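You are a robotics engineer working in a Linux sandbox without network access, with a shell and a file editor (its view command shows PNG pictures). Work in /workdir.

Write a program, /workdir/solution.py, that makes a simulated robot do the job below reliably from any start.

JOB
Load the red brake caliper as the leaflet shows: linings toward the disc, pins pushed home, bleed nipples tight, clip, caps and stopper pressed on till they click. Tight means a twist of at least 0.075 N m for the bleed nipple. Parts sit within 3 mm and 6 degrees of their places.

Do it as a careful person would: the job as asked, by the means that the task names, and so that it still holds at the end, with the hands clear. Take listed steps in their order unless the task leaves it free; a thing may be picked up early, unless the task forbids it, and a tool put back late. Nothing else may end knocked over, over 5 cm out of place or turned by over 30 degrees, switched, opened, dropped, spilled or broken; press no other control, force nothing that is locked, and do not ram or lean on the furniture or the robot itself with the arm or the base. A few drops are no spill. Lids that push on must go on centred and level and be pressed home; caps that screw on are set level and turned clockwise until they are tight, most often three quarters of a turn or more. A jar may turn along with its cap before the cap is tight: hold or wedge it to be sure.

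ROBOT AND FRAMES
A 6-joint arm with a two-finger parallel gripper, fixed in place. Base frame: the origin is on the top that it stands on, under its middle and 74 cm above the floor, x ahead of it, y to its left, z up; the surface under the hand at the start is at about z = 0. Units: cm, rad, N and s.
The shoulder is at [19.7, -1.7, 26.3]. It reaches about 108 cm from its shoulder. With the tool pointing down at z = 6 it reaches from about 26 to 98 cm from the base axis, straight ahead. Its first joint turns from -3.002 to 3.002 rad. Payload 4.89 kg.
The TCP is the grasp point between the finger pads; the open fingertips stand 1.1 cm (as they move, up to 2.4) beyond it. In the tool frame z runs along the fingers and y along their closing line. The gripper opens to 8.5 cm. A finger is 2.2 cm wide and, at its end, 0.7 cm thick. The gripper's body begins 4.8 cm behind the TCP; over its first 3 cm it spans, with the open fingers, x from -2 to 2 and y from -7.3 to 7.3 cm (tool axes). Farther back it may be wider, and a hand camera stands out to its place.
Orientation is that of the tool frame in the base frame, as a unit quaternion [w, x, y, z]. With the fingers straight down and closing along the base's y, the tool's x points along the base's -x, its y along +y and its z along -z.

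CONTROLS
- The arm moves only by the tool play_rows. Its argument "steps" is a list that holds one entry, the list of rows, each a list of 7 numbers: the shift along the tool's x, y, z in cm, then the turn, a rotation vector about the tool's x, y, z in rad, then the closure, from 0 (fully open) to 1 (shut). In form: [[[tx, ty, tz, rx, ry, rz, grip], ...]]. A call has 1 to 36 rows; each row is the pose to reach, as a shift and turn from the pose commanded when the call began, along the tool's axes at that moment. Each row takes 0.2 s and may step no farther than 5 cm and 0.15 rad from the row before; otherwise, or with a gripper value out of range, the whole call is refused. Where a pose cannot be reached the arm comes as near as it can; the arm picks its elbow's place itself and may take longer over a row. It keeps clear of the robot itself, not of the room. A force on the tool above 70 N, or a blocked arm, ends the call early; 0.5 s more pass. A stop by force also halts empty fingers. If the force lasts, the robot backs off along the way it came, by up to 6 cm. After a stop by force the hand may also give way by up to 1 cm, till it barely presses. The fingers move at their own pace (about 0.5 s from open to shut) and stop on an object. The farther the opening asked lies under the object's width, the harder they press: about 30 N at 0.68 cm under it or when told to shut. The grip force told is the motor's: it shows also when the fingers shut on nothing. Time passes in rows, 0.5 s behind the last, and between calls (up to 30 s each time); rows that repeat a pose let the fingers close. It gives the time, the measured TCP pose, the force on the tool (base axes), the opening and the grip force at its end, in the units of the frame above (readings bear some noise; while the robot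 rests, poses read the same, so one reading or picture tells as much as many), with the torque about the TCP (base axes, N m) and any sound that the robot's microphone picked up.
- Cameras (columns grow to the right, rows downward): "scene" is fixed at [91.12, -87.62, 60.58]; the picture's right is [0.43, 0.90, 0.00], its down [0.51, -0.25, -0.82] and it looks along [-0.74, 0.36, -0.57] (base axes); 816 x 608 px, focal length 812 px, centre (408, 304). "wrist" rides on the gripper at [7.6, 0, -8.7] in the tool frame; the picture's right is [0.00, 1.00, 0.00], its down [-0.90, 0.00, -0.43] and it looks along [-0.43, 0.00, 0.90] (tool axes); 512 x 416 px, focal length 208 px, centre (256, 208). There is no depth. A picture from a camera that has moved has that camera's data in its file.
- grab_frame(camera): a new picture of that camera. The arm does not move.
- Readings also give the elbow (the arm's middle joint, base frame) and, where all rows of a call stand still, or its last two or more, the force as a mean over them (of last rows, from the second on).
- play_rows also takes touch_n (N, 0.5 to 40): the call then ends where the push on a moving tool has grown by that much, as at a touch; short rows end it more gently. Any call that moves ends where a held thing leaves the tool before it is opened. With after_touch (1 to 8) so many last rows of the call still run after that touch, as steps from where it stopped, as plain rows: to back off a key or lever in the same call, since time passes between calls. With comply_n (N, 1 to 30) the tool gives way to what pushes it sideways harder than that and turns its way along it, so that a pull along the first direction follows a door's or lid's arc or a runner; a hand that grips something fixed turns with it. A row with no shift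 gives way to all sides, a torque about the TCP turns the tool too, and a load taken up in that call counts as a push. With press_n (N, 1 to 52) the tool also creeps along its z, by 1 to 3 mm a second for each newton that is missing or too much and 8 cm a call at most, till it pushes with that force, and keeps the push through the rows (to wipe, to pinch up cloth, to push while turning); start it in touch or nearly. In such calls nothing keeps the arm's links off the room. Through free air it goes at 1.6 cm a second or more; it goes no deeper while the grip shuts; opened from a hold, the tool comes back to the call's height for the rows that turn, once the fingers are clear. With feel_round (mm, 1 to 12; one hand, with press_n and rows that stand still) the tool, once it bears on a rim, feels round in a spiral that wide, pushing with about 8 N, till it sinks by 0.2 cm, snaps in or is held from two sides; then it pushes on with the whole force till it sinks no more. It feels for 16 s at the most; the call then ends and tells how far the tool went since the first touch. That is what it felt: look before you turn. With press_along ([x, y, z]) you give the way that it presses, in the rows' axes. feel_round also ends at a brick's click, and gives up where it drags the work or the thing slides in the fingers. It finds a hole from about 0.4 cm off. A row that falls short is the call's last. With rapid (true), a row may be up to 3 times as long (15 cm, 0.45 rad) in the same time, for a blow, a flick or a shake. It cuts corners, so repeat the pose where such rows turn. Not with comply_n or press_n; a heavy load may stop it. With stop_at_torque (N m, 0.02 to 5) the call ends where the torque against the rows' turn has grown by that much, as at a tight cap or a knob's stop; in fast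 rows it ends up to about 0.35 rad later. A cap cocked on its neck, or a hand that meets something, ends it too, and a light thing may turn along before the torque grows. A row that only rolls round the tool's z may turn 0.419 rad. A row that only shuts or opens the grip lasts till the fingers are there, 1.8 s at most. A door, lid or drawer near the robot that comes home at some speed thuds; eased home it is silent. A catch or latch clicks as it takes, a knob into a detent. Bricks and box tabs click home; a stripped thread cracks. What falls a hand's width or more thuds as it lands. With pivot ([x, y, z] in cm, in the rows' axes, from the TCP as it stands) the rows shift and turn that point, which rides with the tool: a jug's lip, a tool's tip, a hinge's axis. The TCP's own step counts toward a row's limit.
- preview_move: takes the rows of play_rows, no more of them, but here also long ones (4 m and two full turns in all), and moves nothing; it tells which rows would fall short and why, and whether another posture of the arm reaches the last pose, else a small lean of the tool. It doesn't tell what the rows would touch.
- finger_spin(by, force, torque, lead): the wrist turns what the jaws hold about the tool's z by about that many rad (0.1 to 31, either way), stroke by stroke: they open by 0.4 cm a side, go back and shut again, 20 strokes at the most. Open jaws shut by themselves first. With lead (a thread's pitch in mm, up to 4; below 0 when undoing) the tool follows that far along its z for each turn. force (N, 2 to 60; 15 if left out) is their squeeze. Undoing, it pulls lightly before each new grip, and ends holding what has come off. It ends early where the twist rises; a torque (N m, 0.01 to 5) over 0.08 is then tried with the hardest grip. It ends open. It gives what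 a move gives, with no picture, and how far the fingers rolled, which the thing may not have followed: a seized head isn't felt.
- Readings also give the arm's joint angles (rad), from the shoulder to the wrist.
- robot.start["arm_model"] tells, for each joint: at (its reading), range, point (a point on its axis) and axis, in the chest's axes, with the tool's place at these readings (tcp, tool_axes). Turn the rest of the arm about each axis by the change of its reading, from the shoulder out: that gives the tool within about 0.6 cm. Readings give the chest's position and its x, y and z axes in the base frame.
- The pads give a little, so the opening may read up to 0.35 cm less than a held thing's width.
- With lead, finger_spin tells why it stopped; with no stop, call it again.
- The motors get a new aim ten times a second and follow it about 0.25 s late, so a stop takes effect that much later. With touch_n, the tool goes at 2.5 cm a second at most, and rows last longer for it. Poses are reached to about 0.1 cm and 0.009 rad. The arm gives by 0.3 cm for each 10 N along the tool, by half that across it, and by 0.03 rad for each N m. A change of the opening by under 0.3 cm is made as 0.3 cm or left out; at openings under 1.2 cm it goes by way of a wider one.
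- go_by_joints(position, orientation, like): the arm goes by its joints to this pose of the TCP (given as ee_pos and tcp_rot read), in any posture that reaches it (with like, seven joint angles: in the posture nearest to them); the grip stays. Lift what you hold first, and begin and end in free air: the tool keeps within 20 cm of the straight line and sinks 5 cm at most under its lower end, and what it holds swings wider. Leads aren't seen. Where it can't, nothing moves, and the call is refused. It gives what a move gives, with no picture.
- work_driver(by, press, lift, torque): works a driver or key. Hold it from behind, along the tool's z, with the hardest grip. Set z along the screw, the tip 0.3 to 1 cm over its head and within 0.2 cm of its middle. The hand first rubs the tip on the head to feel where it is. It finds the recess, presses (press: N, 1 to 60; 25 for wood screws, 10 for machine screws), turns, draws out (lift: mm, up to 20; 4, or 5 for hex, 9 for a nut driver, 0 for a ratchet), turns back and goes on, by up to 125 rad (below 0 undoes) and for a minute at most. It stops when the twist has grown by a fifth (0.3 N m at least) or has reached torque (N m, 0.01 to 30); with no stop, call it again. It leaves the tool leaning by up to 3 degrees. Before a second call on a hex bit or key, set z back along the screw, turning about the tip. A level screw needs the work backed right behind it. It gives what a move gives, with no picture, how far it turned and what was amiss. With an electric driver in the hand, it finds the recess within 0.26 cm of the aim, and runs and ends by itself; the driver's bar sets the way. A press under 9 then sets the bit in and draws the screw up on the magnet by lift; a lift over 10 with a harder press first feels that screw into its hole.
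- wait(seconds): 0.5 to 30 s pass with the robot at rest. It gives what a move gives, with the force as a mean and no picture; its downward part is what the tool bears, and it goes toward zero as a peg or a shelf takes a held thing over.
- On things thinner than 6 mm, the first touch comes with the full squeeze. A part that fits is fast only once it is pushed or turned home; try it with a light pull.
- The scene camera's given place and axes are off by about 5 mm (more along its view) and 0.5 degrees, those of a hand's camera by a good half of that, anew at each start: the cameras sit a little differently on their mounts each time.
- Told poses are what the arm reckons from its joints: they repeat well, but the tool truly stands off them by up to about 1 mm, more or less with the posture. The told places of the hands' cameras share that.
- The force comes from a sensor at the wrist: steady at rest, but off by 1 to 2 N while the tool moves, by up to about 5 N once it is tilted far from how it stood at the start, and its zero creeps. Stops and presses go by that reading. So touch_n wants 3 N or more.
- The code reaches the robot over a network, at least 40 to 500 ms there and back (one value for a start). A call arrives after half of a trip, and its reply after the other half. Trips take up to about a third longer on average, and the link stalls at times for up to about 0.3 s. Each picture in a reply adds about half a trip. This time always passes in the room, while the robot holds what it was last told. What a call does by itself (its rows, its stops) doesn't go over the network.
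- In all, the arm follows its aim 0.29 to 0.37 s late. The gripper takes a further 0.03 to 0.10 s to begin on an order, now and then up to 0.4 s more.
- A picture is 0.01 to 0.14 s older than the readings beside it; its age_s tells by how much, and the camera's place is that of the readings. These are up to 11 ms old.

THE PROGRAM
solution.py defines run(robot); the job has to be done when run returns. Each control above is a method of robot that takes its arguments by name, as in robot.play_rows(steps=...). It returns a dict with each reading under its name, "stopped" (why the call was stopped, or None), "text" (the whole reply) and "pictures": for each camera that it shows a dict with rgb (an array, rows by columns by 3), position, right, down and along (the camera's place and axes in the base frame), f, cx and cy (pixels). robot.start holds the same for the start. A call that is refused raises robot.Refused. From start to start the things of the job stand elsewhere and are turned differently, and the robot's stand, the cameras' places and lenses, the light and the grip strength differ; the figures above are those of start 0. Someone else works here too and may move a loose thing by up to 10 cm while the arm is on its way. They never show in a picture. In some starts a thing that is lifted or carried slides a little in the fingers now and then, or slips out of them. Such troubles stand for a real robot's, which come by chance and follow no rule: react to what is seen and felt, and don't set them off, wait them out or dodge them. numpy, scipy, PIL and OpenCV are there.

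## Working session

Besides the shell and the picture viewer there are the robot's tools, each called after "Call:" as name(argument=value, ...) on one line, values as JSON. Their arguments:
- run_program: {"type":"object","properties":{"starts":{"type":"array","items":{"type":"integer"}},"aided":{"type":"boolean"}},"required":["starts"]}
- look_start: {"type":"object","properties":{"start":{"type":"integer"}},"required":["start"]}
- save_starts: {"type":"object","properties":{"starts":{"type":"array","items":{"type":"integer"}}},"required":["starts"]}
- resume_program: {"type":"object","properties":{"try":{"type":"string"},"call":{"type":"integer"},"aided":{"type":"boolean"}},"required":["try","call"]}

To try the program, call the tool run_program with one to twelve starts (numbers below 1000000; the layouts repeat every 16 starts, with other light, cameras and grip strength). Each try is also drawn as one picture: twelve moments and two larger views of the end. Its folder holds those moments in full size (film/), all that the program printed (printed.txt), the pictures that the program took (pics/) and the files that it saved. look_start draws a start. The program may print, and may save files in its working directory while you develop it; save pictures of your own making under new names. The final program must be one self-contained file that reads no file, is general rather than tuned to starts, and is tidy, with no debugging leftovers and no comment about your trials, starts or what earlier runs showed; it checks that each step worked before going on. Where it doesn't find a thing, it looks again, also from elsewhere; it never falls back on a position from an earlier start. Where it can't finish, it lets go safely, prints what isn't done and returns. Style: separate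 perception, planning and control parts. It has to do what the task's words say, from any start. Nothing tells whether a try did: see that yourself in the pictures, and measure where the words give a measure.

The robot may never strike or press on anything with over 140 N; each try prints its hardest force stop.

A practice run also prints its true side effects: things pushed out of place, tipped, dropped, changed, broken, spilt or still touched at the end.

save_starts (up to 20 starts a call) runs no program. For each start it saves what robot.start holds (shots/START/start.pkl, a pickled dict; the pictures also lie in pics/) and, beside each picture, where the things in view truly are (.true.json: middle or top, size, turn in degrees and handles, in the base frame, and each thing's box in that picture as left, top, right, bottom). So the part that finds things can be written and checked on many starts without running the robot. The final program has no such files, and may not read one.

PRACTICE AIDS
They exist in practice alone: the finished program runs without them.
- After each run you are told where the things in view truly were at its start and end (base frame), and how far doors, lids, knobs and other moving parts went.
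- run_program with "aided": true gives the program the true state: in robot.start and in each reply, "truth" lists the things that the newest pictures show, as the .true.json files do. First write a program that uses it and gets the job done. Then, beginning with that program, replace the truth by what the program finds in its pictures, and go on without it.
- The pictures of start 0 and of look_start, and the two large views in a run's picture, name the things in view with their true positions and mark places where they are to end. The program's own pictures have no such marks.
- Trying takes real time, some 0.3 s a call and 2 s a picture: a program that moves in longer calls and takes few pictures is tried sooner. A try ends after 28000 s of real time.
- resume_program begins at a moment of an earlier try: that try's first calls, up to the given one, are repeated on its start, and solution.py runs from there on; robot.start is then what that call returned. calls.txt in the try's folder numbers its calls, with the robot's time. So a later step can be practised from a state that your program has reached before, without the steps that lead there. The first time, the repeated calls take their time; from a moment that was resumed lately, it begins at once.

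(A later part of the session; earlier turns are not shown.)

```bash
cd /workdir; cat src/30_view.py src/32_edges.py src/34_parts.py
```

```text
# ======================================================================================
# Perception
# ======================================================================================

@dataclass(eq=False)
class Body:
    """A shape at a place."""
    shape: Shape
    pose: np.ndarray


class View:
    """One picture and the pose of the camera that took it."""

    def __init__(self, picture, hand=(), mount=np.eye(4), table=None):
        axes = np.transpose([picture[name] for name in ("right", "down", "along")])
        self.told = rigid(Rotation.from_matrix(axes).as_matrix(), picture["position"])
        self.camera = self.told @ mount
        self.rgb, self.hand, self.table = picture["rgb"], list(hand), table
        self.focal, self.centre = picture["f"], np.array([picture["cx"], picture["cy"]]) - 0.5
        self.size = np.array(self.rgb.shape[1::-1])

    def window(self, centre, radius):
        """The piece of the picture around a point, or None if that is out of sight."""
        pixel, depth = self.project(centre)
        if depth < 2 or not self.shows(pixel):
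            return None
        half = radius * self.focal / depth * length(self.rays(pixel)) + 8
        low = np.maximum(pixel - half, 0).astype(int)
        piece = copy.copy(self)
        piece.rgb = self.rgb[low[1]:int(pixel[1] + half), low[0]:int(pixel[0] + half)]
        piece.centre, piece.size = self.centre - low, np.array(piece.rgb.shape[1::-1])
        piece.pixels_per_cm = self.focal / depth
        return piece

    def shrunk(self, factor):
        """A coarser copy of a window whose expectation is known."""
        small = copy.copy(self)
        for name in ("rgb", "tone", "depth", "material"):
            way = cv2.INTER_AREA if name in ("rgb", "tone") else cv2.INTER_NEAREST_EXACT
            setattr(small, name, cv2.resize(getattr(self, name), None, None, factor, factor, way))
        small.focal, small.centre = self.focal * factor, (self.centre + 0.5) * factor - 0.5
        small.size = np.array(small.rgb.shape[1::-1])
        return small

    def project(self, points):
        """Pixels and depths of points."""
        local = (points - origin(self.camera)) @ self.camera[:3, :3]
        depth = local[..., 2]
        return local[..., :2] / np.maximum(depth, 0.1)[..., None] * self.focal + self.centre, depth

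    def shows(self, pixels, border=0):
        return ((pixels >= border) & (pixels <= self.size - 1 - border)).all(-1)

    def rays(self, pixels):
        """Directions through pixels, scaled to a depth of one."""
        flat = (pixels - self.centre) / self.focal
        return rotate(self.camera, np.concatenate([flat, np.ones_like(flat[..., :1])], -1))

    def render(self, bodies):
        """The depth and the material that each pixel should show."""
        slopes = [((np.arange(n) - c) / self.focal).astype(np.float32)
                  for n, c in zip(self.size, self.centre)]
        upward = self.camera[2, :3].astype(np.float32)
        fall = -(upward[0] * slopes[0] + upward[1] * slopes[1][:, None] + upward[2])
        depth = np.float32(self.camera[2, 3]) / np.maximum(fall, 1e-3)
        material = np.full(depth.shape, TABLE, np.uint8)
        for body in bodies:
            local = inverse(self.camera) @ body.pose
            for solid in body.shape.solids:
                pixels, depths = self.project(transform(body.pose, solid.corners))
                low = np.clip(np.floor(pixels.min(0)), 0, self.size).astype(int)
                high = np.clip(np.ceil(pixels.max(0)) + 1, 0, self.size).astype(int)
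                normals = rotate(local, solid.planes[:, :3])
                gaps = solid.planes[:, 3] - normals @ origin(local)
                if depths.max() < 1 or gaps.max() < 0 or (high <= low).any():
                    continue
                cols, rows = slice(low[0], high[0]), slice(low[1], high[1])
                near, far = np.zeros_like(depth[rows, cols]), depth[rows, cols].copy()
                for (a, b, c), gap in zip(normals.astype(np.float32), gaps.astype(np.float32)):
                    approach = -(a * slopes[0][cols] + (b * slopes[1][rows, None] + c))
                    if gap > 0:
                        np.maximum(near, gap / np.maximum(approach, 1e-6), out=near)
                    else:
                        np.minimum(far, gap / np.minimum(approach, -1e-6), out=far)
                hit = near < far
                depth[rows, cols][hit], material[rows, cols][hit] = near[hit], solid.material
        return depth, material

    def expect(self, bodies):
        """Notes what the picture should show, with the hand in front of it."""
        self.depth, self.material = self.render(self.hand + bodies)
        hand = np.where(self.material == HAND, self.depth, np.inf)
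        self.depth = np.minimum(self.depth, cv2.erode(hand, np.ones((5, 5), np.uint8)))
        smooth = cv2.GaussianBlur(np.float32(self.rgb), (0, 0), 0.6)
        grey = smooth.mean(-1, keepdims=True)
        self.tone = grey + 2.5 * cv2.GaussianBlur(smooth - grey, (0, 0), 0.6)
        return self


def sample(image, pixels):
    """The values of an image between its pixels."""
    flat = pixels.reshape(-1, 2).astype(np.float32)
    rows = np.resize(flat, (len(flat) // 1024 + 1, 1024, 2))
    values = cv2.remap(image, rows, None, cv2.INTER_LINEAR, borderMode=cv2.BORDER_REPLICATE)
    return values.reshape((-1,) + image.shape[2:])[:len(flat)].reshape(
        pixels.shape[:-1] + image.shape[2:])


def self_hidden(shape, eye, points):
    """Which points of a shape its own solids hide from an eye, all in the shape's frame."""
    sights = unit(eye - points)
    hidden = np.zeros(len(points), bool)
    for solid in shape.solids:
        gaps = points @ solid.planes[:, :3].T + solid.planes[:, 3] + 0.015
        approach = -sights @ solid.planes[:, :3].T
        enter = np.where(gaps > 0, gaps / np.maximum(approach, 1e-9), 0).max(1)
        leave = np.where(approach < 0, gaps / np.minimum(approach, -1e-9), 1e3).min(1)
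        hidden |= (enter < leave) & (enter > 0)
    return hidden


def trace(view, body, reach):
    """Matches a body's visible edges with the steps in a picture, up to `reach` pixels away.

    Gives the points, how a shift of each moves it across its edge, the misses, and weights.
    """
    edges = body.shape.edges
    eye = transform(inverse(body.pose), origin(view.camera)[None])[0]
    first, second = (dot(edges[:, k:k + 3], eye - edges[:, :3]) > 0 for k in (6, 9))
    edges = edges[(first != second) | (first & (edges[:, 13] > 0))]
    points = transform(body.pose, edges[:, :3])
    pixels, depths = view.project(points)
    keep = view.shows(pixels, reach + 2) & (sample(view.depth, pixels) > depths - 0.7)
    keep[keep] = ~self_hidden(body.shape, eye, edges[keep, :3])
    edges, points, pixels, depths = edges[keep], points[keep], pixels[keep], depths[keep]
    spans = view.project(points + rotate(body.pose, edges[:, 3:6]) * edges[:, 12:13])[0] - pixels
    along = unit(spans)
    across = along[:, ::-1] * (1, -1)
    offsets = np.arange(-reach - 1, reach + 1.1, 0.5)
    grid = (pixels[:, None, None] + offsets[:, None, None] * across[:, None, None]
            + np.array([-1, 0, 1])[:, None] * along[:, None, None])
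    profiles = sample(view.tone, grid).mean(2)
    steps = length(profiles[:, 2:] - profiles[:, :-2])
    steps *= 6 / np.sqrt(profiles.mean((1, 2)) + 10)[:, None]
    before, here, after = steps[:, :-2], steps[:, 1:-1], steps[:, 2:]
    places = offsets[2:-2] + 0.25 * (before - after) / np.minimum(before + after - 2 * here, -1e-6)
    merit = ((here >= before) & (here > after)) * here / (here + 8)
    best = np.arange(len(points)), np.argmax(merit * np.exp(-(offsets[2:-2] / reach) ** 2), 1)
    weights = merit[best] ** 2 * np.minimum(length(spans), 4) / 4
    inward = dot(across, pixels - view.centre) / view.focal
    slopes = rotate(view.camera, np.c_[across, -inward]) * (view.focal / depths)[:, None]
    return points, slopes, np.clip(places[best], -reach, reach), weights


def leverage(points, slopes, pivot):
    """How the misses change with a shift and with a turn about the pivot."""
    return np.c_[slopes, np.cross(points - pivot, slopes)]


def robust_step(rows, misses, weights, stiffness, pull, spread):
    """The least-squares step that discounts stray matches and heeds a prior."""
    step = np.zeros(rows.shape[1])
    for scale in np.geomspace(spread, 0.5, 5):
        trust = weights / (1 + ((misses - rows @ step) / scale) ** 2) ** 2
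        step = np.linalg.solve((rows.T * trust) @ rows + stiffness,
                               (rows.T * trust) @ misses + stiffness @ pull)
    return step, trust.sum() / max(weights.sum(), 1e-6)


def calibrate(views, bench, clutter):
    """Fits the bench and the camera's seat on the hand to several pictures at once."""
    stiffness = np.diag(np.r_[5, 5, 0.05, 0.001, 0.001, 0.5, [0.3] * 3, [0.006] * 3] ** -2.0)
    mount = inverse(views[0].told) @ views[0].camera
    for reach in (9, 6, 4, 3, 2, 2):
        blocks = []
        for view in views:
            if reach in (9, 3):
                view.expect([bench] + clutter)
            points, slopes, misses, weights = trace(view, bench, reach)
            seat = leverage(points, slopes, origin(view.camera)).reshape(-1, 3) @ view.camera[:3, :3]
            rows = np.c_[leverage(points, slopes, origin(bench.pose)), -seat.reshape(-1, 6)]
            blocks.append((rows, misses, weights))
        pull = np.r_[0, 0, -bench.pose[2, 3], np.cross(bench.pose[:3, 2], Z), -untwist(mount)]
        step, agreement = robust_step(*map(np.concatenate, zip(*blocks)), stiffness, pull, reach)
        bench.pose, mount = nudge(bench.pose, step[:6]), mount @ twist(step[6:])
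        for view in views:
            view.camera = view.told @ mount
    return mount, agreement


def polish(body, rounds, spread):
    """Draws a body onto the edges in pictures; `spread` is the covariance of its pose.

    Each round gives the pictures and how many pixels away an edge is sought.
    """
    before, stiffness = body.pose, np.linalg.inv(spread)
    for views, reach in rounds:
        points, slopes, misses, weights = map(
            np.concatenate, zip(*[trace(view, body, reach) for view in views]))
        pull = np.r_[origin(before) - origin(body.pose), untwist(before @ inverse(body.pose))[3:]]
        body.pose = nudge(body.pose, robust_step(leverage(points, slopes, origin(body.pose)),
                                                 misses, weights, stiffness, pull, reach)[0])


# Per material, the mean and the spread of three logarithms taken relative to the table:
# brightness, red over green, and green over blue.
COLOURS = {TABLE: ((0, 0, 0), (0.25, 0.025, 0.022)),
           RED: ((-0.75, 0.8, 0), (0.5, 0.28, 0.07)),
           PLATE: ((-0.8, 0.08, -0.09), (0.38, 0.05, 0.035)),
           WOOD: ((-0.3, 0.19, 0.12), (0.42, 0.03, 0.035)),
           PAPER: ((0.3, 0.07, -0.09), (0.25, 0.025, 0.04)),
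           BLUE: ((-0.8, -0.22, -0.38), (0.4, 0.11, 0.1)),
           LINING: ((-0.4, 0.1, -0.05), (0.33, 0.025, 0.025)),
           STEEL: ((-0.1, 0.07, -0.08), (0.5, 0.04, 0.06)),
           MIRROR: ((-0.4, 0.11, 0), (0.4, 0.05, 0.06)),
           SPRING: ((-0.65, 0.06, -0.1), (0.28, 0.025, 0.03)),
           BRASS: ((-0.35, 0.3, 0.68), (0.38, 0.06, 0.14)),
           RUBBER: ((-1.05, 0.06, -0.1), (0.27, 0.03, 0.03)),
           YELLOW: ((-0.1, 0.245, 1.0), (0.33, 0.035, 0.2)),
           HAND: ((-1.0, 0.06, -0.04), (0.55, 0.05, 0.06))}


def table_colour(views, bench):
    """The colour of the table round the bench, in pictures whose expectation is known."""
    spots = transform(bench, np.mgrid[-30:31, -20:15, :1].reshape(3, -1).T)
    colours = []
    for view in views:
        pixels = view.project(spots)[0]
        cols, rows = pixels[view.shows(pixels)].astype(int).T
        colours.append(view.rgb[rows, cols][view.material[rows, cols] == TABLE])
    return np.median(np.concatenate(colours), 0)


def evidence(view, materials):
    """Per material and pixel, from -1 to 1: is it that material rather than the expected one?"""
    smooth = cv2.GaussianBlur(np.float32(view.rgb), (0, 0), 0.8)
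    red, green, blue = cv2.split(np.log(smooth / np.float32(view.table) + 0.08))
    hues = (red + green + blue) / 3, red - green, green - blue

    def likeness(material):
        return -sum(((hue - mean) / spread) ** 2 / 2 + float(np.log(spread))
                    for hue, mean, spread in zip(hues, *COLOURS[material]))

    rival = np.zeros_like(red)
    for other in np.unique(view.material):
        near = cv2.dilate(np.uint8(view.material == other), np.ones((5, 5), np.uint8))
        rival = np.maximum(rival, near * likeness(other))
    return [np.clip((likeness(material) - rival) / 3, -1, 1) for material in materials]


def grain(image, blur):
    """How clearly each pixel lies on an edge, times the cosine and sine of twice its heading."""
    dx, dy = (cv2.Sobel(image, -1, k, 1 - k, scale=1 / 8) for k in (1, 0))
    noise = 0.16 * (image.mean(-1) + 10)
    xx, yy, xy = (cv2.GaussianBlur(dot(a, b), (0, 0), 0.7) for a, b in ((dx, dx), (dy, dy), (dx, dy)))
    strength = np.sqrt(xx + yy)
    ridge = (strength / (cv2.dilate(strength, np.ones((5, 5), np.uint8)) + 1e-3)) ** 2
    return [cv2.GaussianBlur(part * ridge / (xx + yy + noise), (0, 0), blur)
            for part in (yy - xx, -2 * xy)]


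@lru_cache(maxsize=None)
def outlooks(shape):
    """A thinned set of skin and edge samples, and from which directions each is in sight."""
    steps = np.arange(0.5, 150)
    rise, round_ = 1 - steps / 75, steps * 2.399963
    directions = np.c_[np.sqrt(1 - rise ** 2)[:, None] * np.c_[np.cos(round_), np.sin(round_)], rise]
    skin = shape.skin[np.linspace(0, len(shape.skin) - 1, 200).astype(int)]
    sights = [np.array([~self_hidden(shape, 20 * direction, rows[:, :3]) for direction in directions])
              for rows in (skin, shape.edges)]
    return directions, skin, *sights


class Clues:
    """Tells how well a shape at each of many poses would explain one picture."""

    def __init__(self, window, shape):
        view = window.shrunk(min(40 / (shape.radius * window.pixels_per_cm), 1))
        self.window, self.view, self.shape = window, view, shape
        self.directions, self.skin, self.skin_seen, self.edges_seen = outlooks(shape)
        self.materials = np.unique(self.skin[:, 6]).astype(int)
        self.colours = [cv2.merge([cv2.GaussianBlur(layer, (0, 0), 0.8), view.depth])
                        for layer in evidence(view, self.materials)]
        known = cv2.morphologyEx(np.uint8(view.material == PLATE), cv2.MORPH_GRADIENT, np.ones((3, 3)))
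        news = 1 - (shape is CLIP) * np.minimum(1.5 * cv2.GaussianBlur(np.float32(known), (0, 0), 1), 1)
        self.grain = cv2.merge([layer * news for layer in grain(view.tone, 0.8)] + [view.depth])

    def _project(self, local, points):
        x, y, z = np.moveaxis(np.float32(local[:, :3] @ np.c_[points, np.ones(len(points))].T), 1, 0)
        scale = np.float32(self.view.focal) / np.maximum(z, 1)
        return x * scale + float(self.view.centre[0]), y * scale + float(self.view.centre[1]), z

    def weigh(self, poses):
        """Per pose: the colour evidence, the area in sight, the edge evidence, their length."""
        local = inverse(self.view.camera) @ poses
        eyes = origin(inverse(local))
        side = np.argmax(eyes @ self.directions.T, 1)

        def facing(rows, k):
            return np.float32(eyes @ rows[:, k:k + 3].T - dot(rows[:, :3], rows[:, k:k + 3]))

        agree = area = 0
        for material, image in zip(self.materials, self.colours):
            own = self.skin[:, 6] == material
            x, y, z = self._project(local, self.skin[own, :3])
            found = cv2.remap(image, x, y, cv2.INTER_LINEAR)
            size = (np.maximum(facing(self.skin[own], 3), 0) / np.maximum(z, 1) ** 3
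                    * (found[..., 1] > z - 0.4) * self.skin_seen[:, own][side])
            agree, area = agree + dot(size, found[..., 0]), area + size.sum(1)
        patch = (self.view.focal * self.shape.spacing) ** 2 * len(self.shape.skin) / len(self.skin)
        edges = self.shape.edges
        x, y, z = self._project(local, edges[:, :3])
        dx, dy, _ = self._project(local, edges[:, :3] + edges[:, 3:6] * edges[:, 12:13])
        dx, dy, found = dx - x, dy - y, cv2.remap(self.grain, x, y, cv2.INTER_LINEAR)
        first, second = facing(edges, 6) > 0, facing(edges, 9) > 0
        drawn = (((first != second) | (first & (edges[:, 13] > 0)))
                 & (found[..., 2] > z - 0.4) & self.edges_seen[side])
        span = np.hypot(dx, dy) + 1e-6
        match = (found[..., 0] * (dx * dx - dy * dy) + found[..., 1] * 2 * dx * dy) / span
        return np.stack([agree * patch, area * patch, dot(match, drawn), dot(span, drawn)], -1)


def merit(clues, poses):
    """The support for each pose in all pictures, in pixels, and the most that it could get."""
    agree, area, match, span = sum(clue.weigh(poses) for clue in clues).T
    worth = 1.2 * np.sqrt(area.mean() / len(clues)) ** 0.7
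    return agree + worth * (match - 0.15 * span), area + worth * 0.5 * span + 150


def refine(clues, pose, spread):
    """A pose drawn onto the edges in the pictures, first in their coarse copies."""
    body = Body(clues[0].shape, pose)
    polish(body, [([clue.view for clue in clues], 3)]
           + [([clue.window for clue in clues], reach) for reach in (3, 2, 2)], spread)
    return body.pose


def best_views(views, centre, radius, bodies, count, share=0.5):
    """Windows round a point in the nearest pictures that show more than a share of the place."""
    windows = []
    for view in sorted(views, key=lambda view: length(origin(view.camera) - centre)):
        window = view.window(centre, radius)
        if window and len(windows) < count:
            pixels, depths = window.project(centre + 0.5 * np.r_[np.eye(3), -np.eye(3)[:2]])
            if (sample(window.expect(bodies).depth, pixels) > depths - 0.5).mean() > share:
                windows.append(window)
    return windows


def lying_poses(shape, terrain, centre, scatter, count, dice):
    """Random ways in which a shape may have come to rest near a point."""
    sides = np.r_[turn(X, circle(4)), turn(Y, np.array([-90, 90]) * DEG)]
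    lean = dice.normal(size=(count, 3)) * dice.choice([0.03, 0.1, 0.5], (count, 1))
    poses = (twist(np.c_[centre + scatter * dice.normal(size=(count, 3)), lean])
             @ turn(Z, dice.uniform(0, 2 * np.pi, count)) @ sides[dice.integers(6, size=count)])
    poses[:, 2, 3] -= terrain.above(transform(poses, shape.feet), terrain.narrowed).min(1)
    return poses


def climb(shape, rate, poses, stride):
    """A few good poses, reached by random steps from the best of many."""
    dice, scores = np.random.default_rng(0), rate(poses)
    for count, size in zip((32, 32, 16, 16, 8, 8, 8, 4, 4, 4), np.geomspace(stride, 0.04, 10)):
        kept = distinct(shape, poses[np.argsort(-scores)], count)
        sizes = size * np.r_[1, 1, 0.5, np.full(3, 1.5 / shape.radius)] * shape.radius ** 0.4
        steps = dice.normal(size=(len(kept), 400 // count, 6)) * sizes
        steps *= dice.random(steps.shape) < 0.6
        steps[:, 0] = 0
        tried = nudge(kept[:, None], steps)
        rated = rate(tried.reshape(-1, 4, 4)).reshape(len(kept), -1)
        poses, scores = tried[np.arange(len(kept)), rated.argmax(1)], rated.max(1)
    return poses


def variants(shape, pose):
    """Poses that are easily mistaken for a given one: slid along its axes, or turned over."""
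    slides = np.linspace(-0.8, 0.8, 33)[:, None, None] * shape.radius * np.eye(3)
    flips = np.array([np.eye(4), *(turn(axis, np.pi) for axis in np.eye(3))])
    return (pose @ flips[:, None] @ shift(slides.reshape(-1, 3))).reshape(-1, 4, 4)


def locate(shape, windows, terrain, seeds, known):
    """The pose that best explains the pictures, and its rating, up to 1."""
    clues = [Clues(window, shape) for window in windows]
    spread = np.diag([0.2] * 3 + [0.1] * 3) ** 2

    def rate(poses):
        support, most = merit(clues, poses)
        feet = transform(poses, shape.feet)
        low, high = (terrain.above(feet, layer) for layer in (terrain.narrowed, terrain.widened[2]))
        sunk = np.maximum(-low.min(1) - 0.05, 0)
        afloat = np.maximum(np.where(high < -0.5, low, high).min(1) - 0.05, 0)
        doubt = 0.5 * np.minimum(sunk, 1.5) + 0.2 * np.minimum(afloat, 1)
        if shape is SHIM:
            doubt += 0.5 * on_edge(poses, terrain.bench)
        return support - most.mean() * doubt

    def best(poses):
        poses = np.array([refine(clues, pose, spread) for pose in poses])
        return poses[rate(poses).argmax()]

    seeds = np.concatenate([seeds, *(variants(shape, pose) for pose in known)])
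    pose = best([*climb(shape, rate, seeds, 0.3), *known])
    pose = best([*climb(shape, rate, variants(shape, pose), 0.12), pose])
    return pose, rate(pose[None])[0] / merit(clues, pose[None])[1][0]


def on_edge(shims, bench):
    """From 0 to 1: how far each pose of a shim stands on edge where no slot would hold it."""
    local = inverse(bench) @ shims
    across, along = np.abs(local[:, 0, 3] - RACK_X), local[:, 1, 3, None] - SHIM_SLOTS
    slotted = (across < 5) & (np.abs(along).min(1) < 0.6) & (np.abs(local[:, 1, 1]) > 0.98)
    return ~slotted * np.clip((0.45 - np.abs(local[:, 2, 1])) / 0.25, 0, 1)


def distinct(shape, poses, count):
    """The first poses of a list, leaving out those that nearly repeat an earlier one."""
    marks = np.c_[origin(poses) / shape.radius, poses[:, :3, 2]]
    if not shape.round:
        marks = np.c_[marks, poses[:, :3, 1]]
    free, kept = np.ones(len(poses), bool), []
    while free.any() and len(kept) < count:
        kept.append(free.argmax())
        free &= length(marks - marks[kept[-1]]) > 0.45
    return poses[kept]


def right_way_round(cap, windows):
    """Turns a cap's pose so that its open end is where the pictures show a dark middle."""
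    vote = 0
    for view in windows:
        facing = unit(origin(view.camera) - origin(cap)) @ cap[:3, 2]
        middle, rim = (np.median(sample(view.tone.mean(-1), view.project(transform(
            cap, ring(0.72 * np.sign(facing) * Z, Z, radius)))[0])) + 3 for radius in (0.15, 0.56))
        vote += (abs(facing) > 0.25) * facing * np.log(middle / rim / 0.62)
    return cap if vote >= 0 else cap @ turn(X, np.pi)


def within_bounds(bodies, spots):
    """Which points lie on the table and in reach, and not behind the leaflet or a neighbour."""
    local = transform(inverse(bodies[0].pose), spots) * (1, 1, 0)
    inside = (np.abs(local[..., 0] - 1) < 42) & (np.abs(local[..., 1] + 3) < 33)
    inside &= length(spots) > 30
    for solid in NEIGHBOURS.solids:
        inside &= ~solid.holds(local, 0.3)
    for leaflet in (body for body in bodies if body.shape is LEAFLET):
        across, behind, _ = np.moveaxis(transform(inverse(leaflet.pose), spots), -1, 0)
        inside &= behind < np.clip(np.abs(across) - 21.5, 0, 8) - 0.3
    return inside


def sightings(shape, views, bodies, terrain, count):
    """The spots on the bench where most pictures agree on a part's colours."""
    cell = 0.3
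    spots = transform(bodies[0].pose, np.moveaxis(np.mgrid[-42:44:cell, -38:30:cell, :1], 0, -1)[:, :, 0])
    spots[..., 2] -= terrain.above(spots, terrain.height)
    allowed = within_bounds(bodies, spots)
    spots = spots + np.array([0.3, 0.9])[:, None, None, None] * Z
    votes, weights = 0, 0.3
    for view in views:
        view = copy.copy(view).expect(bodies)
        pixels, depths = view.project(spots)
        seen = view.shows(pixels, 2) & (sample(view.depth, pixels) > depths - 0.3)
        weight = seen * np.minimum(25 / np.maximum(depths, 1), 2)
        colours = np.max(evidence(view, [solid.material for solid in shape.solids]), 0)
        votes, weights = votes + weight * sample(colours, pixels), weights + weight
    support = np.maximum((votes / weights).max(0) + 0.3, 0) ** 2 * allowed * (weights[0] > 1)
    support = ndimage.gaussian_filter(support, 0.3 * shape.radius / cell) * allowed
    peaks = support * (support == ndimage.maximum_filter(support, int(1.5 * shape.radius / cell)))
    order = np.argsort(-peaks, axis=None)[:count]
    return spots[1].reshape(-1, 3)[order[peaks.ravel()[order] > 0.04]]


def examine(shape, views, bodies, terrain, spot, scatter, known=()):
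    """The best fit of a part near a spot, and its rating."""
    windows = best_views(views, spot, shape.radius + 2.5 * scatter + 0.5, bodies, 4)
    if not windows:
        return None, 0
    seeds = lying_poses(shape, terrain, spot, scatter, 2500, np.random.default_rng(0))
    pose, rating = locate(shape, windows, terrain, seeds, known)
    return (right_way_round(pose, windows) if shape is CAP else pose), rating
```

```bash
cd /workdir; cat src/36_bench.py src/38_world.py src/40_plan.py
```

```text
def slide_to_best(rate, poses):
    """Slides and turns poses on the table toward the best rating."""
    dice = np.random.default_rng(0)
    for stride in np.geomspace(2.5, 0.15, 10):
        poses = poses[np.argsort(-rate(poses))[:10]]
        steps = stride * dice.normal(size=(10, 20, 6)) * (1, 1, 0, 0, 0, 0.04)
        poses = np.r_[poses, nudge(poses[:, None], steps).reshape(-1, 4, 4)]
    ratings = rate(poses)
    return poses[ratings.argmax()], ratings.max()


def spot_bench(view):
    """The bench's pose in a picture from afar, found by its colours, and a rating up to 1."""
    red, green, blue = cv2.split(np.log(cv2.GaussianBlur(np.float32(view.rgb), (0, 0), 1) + 12))
    is_red, is_blue = red - np.maximum(green, blue) > 0.45, blue - red > 0.25
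    is_wood = ~is_red & (red - green > 0.09) & (green - blue > 0.13)
    is_dark = ~is_red & ~is_wood & (green < np.median(green) - 0.3)
    is_blue = cv2.dilate(np.uint8(is_blue), np.ones((7, 7), np.uint8))
    masks = cv2.GaussianBlur(np.float32(np.dstack([is_red, is_wood, is_dark, is_blue])), (0, 0), 1)
    skin = np.concatenate([BENCH.skin[::7]] + [PAD.skin[::9] + (RACK_X, y, 4, 0, 0, 0, 0)
                                               for y in PAD_SLOTS])
    kinds = (skin[:, 6:] == (RED, WOOD, PLATE, BLUE)) * np.array([1, 0.6, 0.6, 1.5])

    def rate(poses):
        eyes = transform(inverse(poses), origin(view.camera)[None])
        facing = np.maximum(dot(unit(eyes - skin[:, :3]), skin[:, 3:6]), 0) * (skin[:, 2] > 0.1)
        pixels = view.project(transform(poses, skin[:, :3]))[0]
        hits = sample(masks, pixels) * view.shows(pixels)[..., None]
        return dot(facing, dot(hits, kinds)) / (facing @ kinds.sum(1))

    _, _, stats, centres = cv2.connectedComponentsWithStats(np.uint8(is_red))
    rays = view.rays(centres[1:][np.argsort(-stats[1:, cv2.CC_STAT_AREA])[:6]])
    rays = rays[rays[:, 2] < -0.1]
    if not len(rays):
        return None, 0
    places = (origin(view.camera) + rays * (4 - view.camera[2, 3]) / rays[:, 2:]) * (1, 1, 0)
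    pose, rating = slide_to_best(rate, (shift(places)[:, None] @ turn(Z, circle(36))).reshape(-1, 4, 4))
    other, other_rating = slide_to_best(rate, np.tile(pose @ turn(Z, np.pi), (10, 1, 1)))
    return (pose, rating) if rating > other_rating else (other, other_rating)


def spot_leaflet(views, bench):
    """The leaflet's pose behind the caliper: white within the rim of its page, and not beyond."""
    pairs = []
    for inset in (0.4, 1.2, 3):
        pairs += [(inset * PAGE + x * X, x * X - inset * Y) for x in range(-20, 21, 2)]
        pairs += [(up * PAGE + side * (21 - inset) * X, up * PAGE + side * (21 + inset) * X)
                  for up in (1, 3, 5, 7) for side in (-1, 1)]
    points, signs = np.reshape(pairs, (-1, 3)), np.tile([1, -1], len(pairs))
    views = [copy.copy(view).expect([bench]) for view in views]
    whites = [np.maximum(evidence(view, [PAPER])[0], 0) for view in views]

    def rate(poses):
        total = 0
        for view, white in zip(views, whites):
            pixels, depths = view.project(transform(poses, points))
            seen = view.shows(pixels) & (sample(view.depth, pixels) > depths - 2)
            both = np.repeat(seen[:, ::2] & seen[:, 1::2], 2, axis=1)
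            total = total + (both * sample(white, pixels)) @ signs
        return total

    grid = np.mgrid[-16:17:4, 12:28:1.5, :1, :1, :1, -0.3:0.31:0.1].reshape(6, -1).T
    return slide_to_best(rate, bench.pose @ twist(grid))[0]


class Part:
    """A part, its last known pose if it has been seen, its seat and the way into that."""

    def __init__(self, kind):
        self.kind, self.shape = kind, kind.shape
        self.pose = self.seat = self.way = None
        self.fast = False       # whether it was felt to go home
        self.done = False       # whether it was then also found in its seat
        self.misses = []        # the widths of the grips that failed to hold it

    def gap(self):
        """How far the part stands before its seat; infinite if it is not on its way in."""
        if self.pose is None:
            return np.inf
        offset = origin(self.seat - self.pose)
        gap = dot(offset, self.way)
        turns = inverse(self.seat) @ self.pose @ self.kind.symmetries
        if (length(offset - gap * self.way) > 0.35 or not -0.35 < gap < self.kind.entry - 0.15
                or length(untwist(turns)[:, 3:]).min() > 16 * DEG):
            return np.inf
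        return gap


def best_fit(shape, windows, poses, spread):
    """The pose out of many that best explains the pictures, drawn onto them, and its rating."""
    clues = [Clues(window, shape) for window in windows]
    pose = refine(clues, poses[merit(clues, poses)[0].argmax()], spread)
    support, most = merit(clues, pose[None])
    return pose, support[0] / most[0]


def looseness(pose, slack, *motions):
    """The covariance of a pose that is a little loose all round and freer in some motions."""
    spread = np.diag([slack] * 3 + [slack / 3] * 3) ** 2
    for pivot, glide, axis in motions:
        motion = np.r_[glide + np.cross(axis, origin(pose) - pivot), axis]
        spread += np.outer(motion, motion)
    return spread


def levelled(kind, pose, terrain):
    """The pose close to a given one in which a part lies on a level top, if there is one."""
    for rest in kind.rests:
        turned = pose @ kind.symmetries
        ups = rotate(turned, rest[2, :3])
        nearest = ups[:, 2].argmax()
        level = nudge(turned[nearest], np.r_[0, 0, 0, np.cross(ups[nearest], Z)])
        feet = transform(level, np.r_[kind.shape.corners, kind.shape.skin[:, :3]])
        floor = feet[:, 2] - terrain.above(feet, terrain.height)
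        borne = transform(inverse(level), feet[floor > floor.max() - 0.05])
        if ups[nearest, 2] > np.cos(12 * DEG) and (
                len(borne) == len(feet) or kind.perches and length(borne.mean(0)) < 1.5):
            yield shift(0, 0, floor.max() + rest[2, 3] - level[2, 3]) @ level


class World:
    """What is known of the bench, of the parts and of the cameras."""

    def __init__(self, bench):
        self.mount, self.table, self.overview = np.eye(4), None, None
        self.parts = [Part(kind) for kind in KINDS for _ in kind.seats]
        self.place_bench(bench)

    def place_bench(self, pose):
        """Expects the larger parts in their racks and the leaflet anywhere behind the caliper."""
        self.bench, self.leaflet = Body(BENCH, pose), Body(LEAFLET_ZONE, pose)
        for kind in KINDS:
            for part, seat in zip(self.of(kind), kind.seats):
                part.seat, part.way = pose @ seat, rotate(pose, kind.way)
            for part, store in zip(self.of(kind), kind.stores):
                part.pose = pose @ store

    def of(self, kind):
        return [part for part in self.parts if part.kind is kind]

    def free_stores(self, part):
        """The racks for a part that no other part stands in."""
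        return [store for store in (self.bench.pose @ store for store in part.kind.stores)
                if all(length(origin(store - other.pose)) > 3 for other in self.bodies(part))]

    def bodies(self, without=None):
        parts = [part for part in self.parts if part is not without and part.pose is not None]
        return [self.bench, self.leaflet, Body(STAND, np.eye(4))] + parts

    def terrain(self, without=None):
        return Terrain(self.bench.pose, self.bodies(without))

    def learn_bench(self, views):
        """Fits the bench and the wrist camera, and notes the table's colour. Rates the fit."""
        self.mount, agreement = calibrate(views, self.bench, self.bodies()[2:])
        self.place_bench(self.bench.pose)
        self.table = table_colour(views, self.bench.pose)
        for view in views:
            view.table = self.table
        return agreement

    def learn_scene(self, view):
        """Fits the scene camera to the known bench."""
        seen_at, rating = spot_bench(view)
        if rating > 0.3 and length(origin(self.bench.pose - seen_at)) < 6:
            view.camera = shift(origin(self.bench.pose - seen_at)) @ view.camera
        for reach in (6, 4, 3, 2, 2):
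            seen = Body(BENCH, self.bench.pose)
            polish(seen, [([view.expect(self.bodies())], reach)],
                   np.diag([0.5] * 3 + [0.004] * 3) ** 2)
            view.camera = self.bench.pose @ inverse(seen.pose) @ view.camera
        view.table, self.overview = table_colour([view], self.bench.pose), view

    def fallen(self, part):
        """A part's pose once it has sunk onto what lies under it."""
        terrain = self.terrain(part)
        drop = terrain.above(transform(part.pose, part.shape.feet), terrain.narrowed).min()
        return shift(0, 0, -max(drop, 0)) @ part.pose

    def candidates(self, part, views, count):
        """Poses at which the pictures may show a part, the likeliest first, and their ratings."""
        bodies, terrain, shape = self.bodies(part), self.terrain(part), part.shape
        fits = [examine(shape, views, bodies, terrain, spot, 0.25 * shape.radius)
                for spot in sightings(shape, views, bodies, terrain, count)]
        return sorted((fit for fit in fits if fit[1] > 0.1), key=lambda fit: -fit[1])

    def fit_in_place(self, part, views, poses, spread):
        """The best of some poses of a part, and a rating; none if it is out of sight."""
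        reach = part.shape.radius + np.ptp(origin(poses), axis=0).max() / 2 + 1
        windows = best_views(views, origin(poses).mean(0), reach, self.bodies(part), 4, share=-1)
        return best_fit(part.shape, windows, poses, spread) if windows else (poses[0], None)

    def habits(self, part, pose):
        """The usual ways for a part to rest near a pose: in its seat, in a rack, or level.

        Each is a set of poses, their covariance, and how much doubt is allowed in their favour.
        """
        kind, still = part.kind, np.zeros(3)
        if length(origin(part.pose - part.seat)) < kind.entry + part.shape.radius:
            gaps = np.arange(-0.1, kind.entry, 0.1)[:, None, None]
            rolls = turn(Z, np.arange(0, 60 if part.shape is NIPPLE else 1, 10) * DEG)
            yield ((shift(-gaps * part.way) @ part.seat @ rolls).reshape(-1, 4, 4),
                   looseness(part.seat, 0.12), 0.2 * kind.clarity * (part.gap() < np.inf))
        for store in self.free_stores(part):
            runner = rotate(store, Z if part.shape is PIN else X)
            if length(np.cross(origin(pose - store), runner)) < 2.5:
                yield store[None], looseness(store, 0.015), 0.04 + 0.06 / kind.clarity
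                yield (shift(np.arange(-3, 3.01, 0.1)[:, None] * runner) @ store,
                       looseness(store, 0.015, (still, 0.1 * runner, still)), 0.06 / kind.clarity)
        for level in levelled(kind, pose, self.terrain(part)):
            yield level[None], looseness(level, 0.005, (still, 0.2 * X, still), (still, 0.2 * Y, still),
                                         (origin(level), still, 0.1 * Z)), 0.06

    def fit_lying(self, part, views):
        """A part's pose near its last one, and a rating."""
        pose, rating = examine(part.shape, views, self.bodies(part), self.terrain(part),
                               origin(part.pose), 0.25 * part.shape.radius, [part.pose])
        fits = [(pose, rating)]
        for poses, spread, favour in self.habits(part, part.pose if pose is None else pose):
            usual, support = self.fit_in_place(part, views, poses, spread)
            fits.append((usual, (support or 0) + favour))
        return max(fits, key=lambda fit: fit[1])

    def fit_held(self, part, views, tool, grasp):
        """The pose of the part in the hand, and a rating.

        It is taken to have slid or swung down under its weight only if that shows clearly.
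        """
        pads, shape = tool @ shift(0, 0, fingertip(grasp.width) - 0.5), part.shape
        windows = [view.window(origin(pads), 2 * shape.radius + 2) for view in views]
        windows = [window.expect(self.bodies(part)) for window in windows if window]
        falls = unit(-np.array([grasp.tool, tool])[:, 2, :3] * (1, 0, 1))
        slides = shift(np.arange(0, 2.5 if shape is PAD else 1.01, 0.1)[:, None, None] * falls)
        levers = np.cross(origin(inverse(pads) @ part.pose), falls)[:, 1] * (shape in (PAD, PIN))
        swings = turn(Y, np.r_[0, np.outer(levers, np.arange(0.004, 0.12, 0.004)).ravel()])
        rolls = turn(Z, np.array([0, 30] if shape is NIPPLE else [0]) * DEG)
        poses = (pads @ slides.reshape(-1, 1, 4, 4) @ swings @ inverse(pads) @ part.pose).reshape(-1, 4, 4)
        support, most = merit([Clues(window, shape) for window in windows],
                              (poses[:, None] @ rolls).reshape(-1, 4, 4))
        ratings = (support / most[0]).reshape(len(poses), -1).max(1)
        corners = transform(poses[[0, ratings.argmax()]], shape.corners)
        pixels = max(length(np.subtract(*view.project(corners)[0])).max() for view in windows)
        best = ratings.argmax() if pixels > 3.6 and ratings.max() > max(ratings[0] + 0.12, 0.25) else 0
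        return poses[best], ratings[best]

# ======================================================================================
# Planning
# ======================================================================================

OPEN = 8.5
POINTING_DOWN = turn(X, np.pi)


def upright(position, heading):
    """Tool poses that point straight down, with the camera toward the heading."""
    return shift(position) @ turn(Z, heading) @ POINTING_DOWN


def tilt(tools):
    return np.arccos(np.clip(-tools[..., 2, 2], -1, 1))


class Kinematics:
    """Closed-form postures of the arm: elbow up, wrist ahead of the forearm."""
    MAST = np.array([-9, -16, 0])

    def __init__(self, start):
        model, chest = start["arm_model"], np.array(start["chest position"])
        used = np.any(model["axis"], axis=1)
        axes, points = unit(np.array(model["axis"])[used]), np.array(model["point"])[used] + chest
        wrist = points[4] + axes[4] * dot(points[5] - points[4], axes[4])
        self.limits, self.shoulder = np.array(model["range"])[used], points[0]
        self.offset = dot(wrist - points[0], axes[1])
        self.upper, self.fore, self.link = length(np.cross(
            [points[2] - points[1], points[3] - points[2], wrist - points[3]], axes[1]))
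        self.hand = length(model["tcp"] + chest - wrist)
        self.axes, self.points, self.used, self.start = axes, points, used, start

    def tool(self, joints):
        """The tool's pose at some joint readings."""
        pose, angles = np.eye(4), (joints - self.start["joint angles"])[self.used]
        for axis, point, angle in zip(self.axes, self.points, angles):
            pose = pose @ shift(point) @ turn(axis, angle) @ shift(-point)
        return pose @ tool_pose(self.start)

    def unfolding(self, joints):
        """Short hops of the joints that bring an elbow from behind round the mast and up."""
        stops = ((joints[0], -1.25, 0.95), (0, -1.25, 0.95), (0, -0.1, 1.5))
        for swing, lean, bend in stops if joints[1] < -1 else ():
            goal = np.r_[swing, lean, 0, bend, lean + bend, joints[5:]]
            yield from np.linspace(joints, goal, int(np.abs(goal - joints).max() / 0.4) + 2)[1:]
            joints = goal

    def posture(self, tools):
        """For tool poses: the reach to spare (cm), the wrist's roll, and points on the links."""
        along = tools[..., :3, 2]
        wrist = origin(tools) - self.hand * along
        radial = wrist - self.shoulder
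        radius = np.maximum(length(radial[..., :2]), self.offset)
        swing = np.arctan2(radial[..., 1], radial[..., 0]) - np.arcsin(self.offset / radius)
        outward = np.stack([np.cos(swing), np.sin(swing), 0 * swing], -1)
        across = np.cross(Z, outward)
        link = unit(np.cross(along, across))
        knuckle = wrist - self.link * link
        ahead, up = dot(knuckle - self.shoulder, outward), knuckle[..., 2] - self.shoulder[2]
        bend = np.arccos(np.clip((ahead ** 2 + up ** 2 - self.upper ** 2 - self.fore ** 2)
                                 / (2 * self.upper * self.fore), -1, 1))
        lean = np.arctan2(ahead, up) - np.arctan2(self.fore * np.sin(bend),
                                                  self.upper + self.fore * np.cos(bend))
        pitch = lean + bend + np.arctan2(link[..., 2], dot(link, outward))
        roll = np.arctan2(dot(tools[..., :3, 0], np.cross(link, along)),
                          -dot(tools[..., :3, 0], link))
        joints = np.stack([swing, lean, bend, pitch, np.arccos(dot(along, across)), roll], -1)
        room = np.minimum(joints - self.limits[:, 0], self.limits[:, 1] - joints)
        forearm = knuckle - self.offset * across
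        to_mast = (self.MAST - self.shoulder)[:2]
        nearest = np.clip(outward[..., :2] @ to_mast, self.upper * np.sin(lean), ahead)
        camera = origin(tools) + 8 * (tools[..., :3, 0] - along)
        spare = np.min([(room - (0.05, 0.05, 0.15, 0.05, 0.05, 0.05)).min(-1) * 20,
                        length(nearest[..., None] * outward[..., :2] - to_mast) - 10.3,
                        length((camera - self.MAST)[..., :2]) - 19, ahead - 16, radius - 27,
                        (3.35 - bend - 0.3 * pitch) * 20, (0.88 - np.abs(dot(along, across))) * 20], 0)
        links = np.stack([wrist + 5 * along, wrist, knuckle, (knuckle + forearm) / 2, forearm], -2)
        return spare, roll, links


@lru_cache(maxsize=None)
def hand_points(opening):
    """Points on the fingers, closely set, and points on the rest of the hand."""
    fingers = [solid for solid in gripper(opening).solids if solid.corners[:, 2].max() > -0.5]
    rest = [solid for solid in gripper(opening).solids if solid not in fingers]
    close = np.concatenate([np.r_[solid.corners, solid.skin_samples(0.45)[:, :3]]
                            for solid in fingers]
                           + [solid.edge_samples(0.25)[:, :3] for solid in fingers[::2]])
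    wide = np.concatenate([np.r_[solid.corners, solid.skin_samples(1.1)[:, :3]] for solid in rest])
    return close, wide[wide[:, 2] > -15]


class Terrain:
    """A map of how high things stand on the bench, also widened by several margins."""
    CELL, REACH = 0.1, np.array([54, 40])
    MARGINS = np.array([0, 0.1, 0.2, 0.4, 0.7, 1.2])

    def __init__(self, bench, bodies):
        self.bench, self.to_map = bench, shift(*self.REACH, 0) @ inverse(bench)
        self.height = np.zeros(np.round(2 * self.REACH / self.CELL).astype(int), np.float32)
        for body in [Body(NEIGHBOURS, bench), *bodies]:
            for solid in body.shape.solids:
                self._raise(self.to_map @ body.pose, solid)

    def _raise(self, pose, solid):
        corners = transform(pose, solid.corners)
        cells = corners[:, 1::-1] / self.CELL - 0.5
        left, top, width, height = cv2.boundingRect(np.round(cells).astype(np.int32))
        rows = np.arange(max(top, 0), min(top + height, self.height.shape[0]))
        cols = np.arange(max(left, 0), min(left + width, self.height.shape[1]))
        if not (len(rows) and len(cols)):
            return
        inside = np.zeros((len(rows), len(cols)), np.uint8)
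        outline = cv2.convexHull(np.round((cells - (cols[0], rows[0])) * 16).astype(np.int32))
        cv2.fillConvexPoly(inside, outline, 1, shift=4)
        roof = np.full(inside.shape, corners[:, 2].max())
        normals = rotate(pose, solid.planes[:, :3])
        for (a, b, c), gap in zip(normals, solid.planes[:, 3] - normals @ origin(pose)):
            if c > 0.2:
                roof = np.minimum(roof, -((a * (rows[:, None] + 0.5) + b * (cols + 0.5))
                                          * self.CELL + gap) / c)
        patch = self.height[rows[0]:rows[-1] + 1, cols[0]:cols[-1] + 1]
        np.maximum(patch, roof * inside, out=patch, casting="unsafe")

    @cached_property
    def widened(self):
        layers, layer = [], self.height
        for step in range(round(self.MARGINS[-1] / self.CELL) + 1):
            if np.isclose(self.MARGINS, step * self.CELL).any():
                layers.append(layer)
            layer = cv2.dilate(layer, cv2.getStructuringElement(
                cv2.MORPH_RECT if step % 2 else cv2.MORPH_CROSS, (3, 3)))
        return layers

    @cached_property
    def arm_layer(self):
        return ndimage.maximum_filter(self.height, 100) + 8.5

    @cached_property
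    def narrowed(self):
        return cv2.erode(self.height, np.ones((5, 5), np.uint8))

    def room(self, level):
        """A layer that tells how far it is to anything higher than a level."""
        return ndimage.distance_transform_edt(self.height <= level) * self.CELL

    def _cells(self, points):
        points = transform(self.to_map, points.reshape(-1, 3)).reshape(points.shape)
        cells = np.clip((points[..., :2] / self.CELL).astype(int), 0,
                        np.subtract(self.height.shape, 1))
        return cells[..., 0] * self.height.shape[1] + cells[..., 1], points[..., 2]

    def above(self, points, layer):
        """How far points stand over one of the layers."""
        cells, heights = self._cells(points)
        return heights - layer.ravel()[cells]

    def grade(self, poses, points, headroom):
        """How many of the margins some points keep at each pose; none means that they collide."""
        def kept(poses):
            cells, heights = self._cells(transform(poses, points))
            return sum((heights - layer.ravel()[cells]).min(-1) > headroom for layer in self.widened)

        return in_batches(kept, poses, 100000 // len(points))


class Planner:
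    """Finds postures, paths and viewpoints that keep clear of the terrain."""

    def __init__(self, start):
        self.arm, self.shunned = Kinematics(start), []
        view = View(start["pictures"]["wrist"])
        self.lens = inverse(tool_pose(start)) @ view.told
        self.sight = View(start["pictures"]["wrist"], mount=inverse(view.told) @ self.lens)
        hidden = self.sight.render([Body(gripper(OPEN), np.eye(4))])[1] == HAND
        self.clear_pixels = ndimage.distance_transform_edt(np.pad(~hidden, 1))[1:-1, 1:-1]

    def headroom(self, terrain, tools, opening, load=None):
        """How far the hand, its load and the arm stand over whatever is near them."""
        close, wide = hand_points(opening)
        points = np.r_[close[::6], wide[::2]]
        if load is not None:
            points = np.r_[points, transform(load.pose, load.shape.corners),
                           transform(load.pose, load.shape.skin[::4, :3])]
        hand = in_batches(lambda some: terrain.above(transform(some, points),
                                                     terrain.widened[-1]).min(-1), tools)
        return np.minimum(hand, terrain.above(self.arm.posture(tools)[2], terrain.arm_layer).min(-1))

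    def line(self, start, goal, stride=4.0):
        """Poses along a straight line; the tool turns the way that the wrist allows."""
        ends = np.array([start, goal])
        swings = unit(np.cross(-Z, ends[:, :3, 2])) * tilt(ends)[:, None]
        level = inverse(twist(np.c_[0 * swings, swings])) @ ends
        headings = np.arctan2(level[:, 1, 0], level[:, 0, 0])
        short = (headings[1] - headings[0] + np.pi) % (2 * np.pi) - np.pi
        for spin in (short, short - np.copysign(2 * np.pi, short)):
            count = max(length(origin(goal) - origin(start)) / stride,
                        np.hypot(spin, length(swings[1] - swings[0])) / 0.135, 1)
            t = np.linspace(0, 1, int(np.ceil(count)) + 1)[:, None]
            path = twist(np.c_[origin(start) * (1 - t) + origin(goal) * t,
                               swings[0] * (1 - t) + swings[1] * t])
            path = path @ upright((0, 0, 0), headings[0] + spin * t[:, 0])
            if np.abs(np.diff(self.arm.posture(path)[1])).max() < 1:
                break
        return path[1:]

    def routes(self, terrain, start, goal, opening, load=None):
        """Ways to a pose: straight if that is free, else up, across and down, or by a detour."""
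        def join(stops, stride=4.0):
            legs = [self.line(a, b, stride) for a, b in zip(stops, stops[1:])]
            return np.concatenate([np.r_[leg, leg[-1:]] for leg in legs])

        def lacking(stops):
            return 1.2 - self.headroom(terrain, join(stops, 1.5), opening, load).min()

        if lacking([start, goal]) <= 0 and self.arm.posture(self.line(start, goal))[0].min() > -0.5:
            yield join([start, goal])
        top = max(start[2, 3], goal[2, 3])
        first, last = [shift(0, 0, top - end[2, 3]) @ end for end in (start, goal)]
        hub = origin(terrain.bench @ shift(0, -14, top))
        for stops in ([first, last], [first, rigid(first[:3, :3], origin(last)), last],
                      [first, rigid(last[:3, :3], origin(first)), last],
                      [first, rigid(first[:3, :3], hub), rigid(last[:3, :3], hub), last]):
            lift = shift(0, 0, max(lacking(stops), 0))
            path = join([start, *lift @ np.array(stops), goal])
            if self.arm.posture(path)[0].min() > min(self.arm.posture(start)[0], 0) - 1:
                yield path

    def distaste(self, tools):
        """A cost for tool poses close to those that went wrong before."""
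        cost = np.zeros(tools.shape[:-2])
        for other in self.shunned:
            apart = length(origin(tools) - origin(other)) / 2 + length(
                (tools - other)[..., :3, :3].reshape(cost.shape + (9,))) / 0.6
            cost += 4 * np.exp(-apart ** 2)
        return cost

    def allows(self, terrain, tools):
        """Which poses the open hand can take up in free air."""
        good = (self.arm.posture(tools)[0] > 0.5) & (self.distaste(tools) < 1)
        good[good] = self.headroom(terrain, tools[good], OPEN) > 1.5
        return good

    def lookouts(self, start):
        """Poses high above the table, in an arc round the robot that begins near the hand."""
        bearings = np.linspace(1.3, -1.3, 5) * np.copysign(1, start[1, 3])
        return turn(Z, bearings) @ upright((55, 0, 45), np.pi)

    def aimed(self, frame, heading, pitch, distance):
        """The tool pose whose camera looks at the origin of a frame; angles are in degrees."""
        return (frame @ upright((0, 0, 0), heading * DEG) @ turn(Y, pitch * DEG)
                @ shift(-origin(self.lens @ shift(0, 0, distance))))

    def viewpoints(self, terrain, cover, start, spots, heights, count, whole):
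        """Tool poses that show the spots from near by and from different sides.

        `cover` is what may hide them. With `whole`, pictures that hold them all are preferred.
        """
        low, high = spots.min(0) - 9, spots.max(0) + 9
        places = np.array(list(itertools.product(*np.linspace(low[:2], high[:2], 9).T, heights)))
        places[:, 2] += spots[:, 2].mean()
        sights = places[:, None] - spots
        rays = spots + np.linspace(0.02, 0.6, 24)[:, None, None, None] * sights
        seen = cover.above(rays, cover.height).min(0) > 0
        tools = upright(places, circle(12)[:, None]) @ shift(-origin(self.lens))
        good = self.allows(terrain, tools)
        if not good.any():
            raise Lost("found no place to look from")
        tools, place = tools[good], np.nonzero(good)[1]
        pixels = self.sight.project(transform(inverse(tools), spots))[0]
        cols, rows = np.moveaxis(np.clip(pixels, 0, self.sight.size - 1).astype(int), -1, 0)
        framed = self.clear_pixels[rows, cols] > 10
        worth = framed * (seen[place] + 0.02) * (12 / length(sights[place])) ** 2
        if whole:
            worth *= framed.mean(1, keepdims=True) ** 4
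        sights = unit(sights[place])
        gains = (np.eye(3) - sights[..., None] * sights[..., None, :]) * worth[..., None, None]
        rolls = self.arm.posture(tools)[1] - self.arm.posture(start)[1]
        known, chosen = 0.03 * np.eye(3), []
        for _ in range(count):
            effort = 0.3 / count * np.abs(rolls[:, None] - np.r_[0, rolls[chosen]]).min(1)
            best = np.argmax(np.log(np.linalg.det(known + gains)).mean(1) - effort)
            known, gains[place == place[best]] = known + gains[best], 0
            chosen.append(best)
        chosen.sort(key=lambda index: rolls[index])
        return tools[chosen if abs(rolls[chosen[0]]) < abs(rolls[chosen[-1]]) else chosen[::-1]]
```

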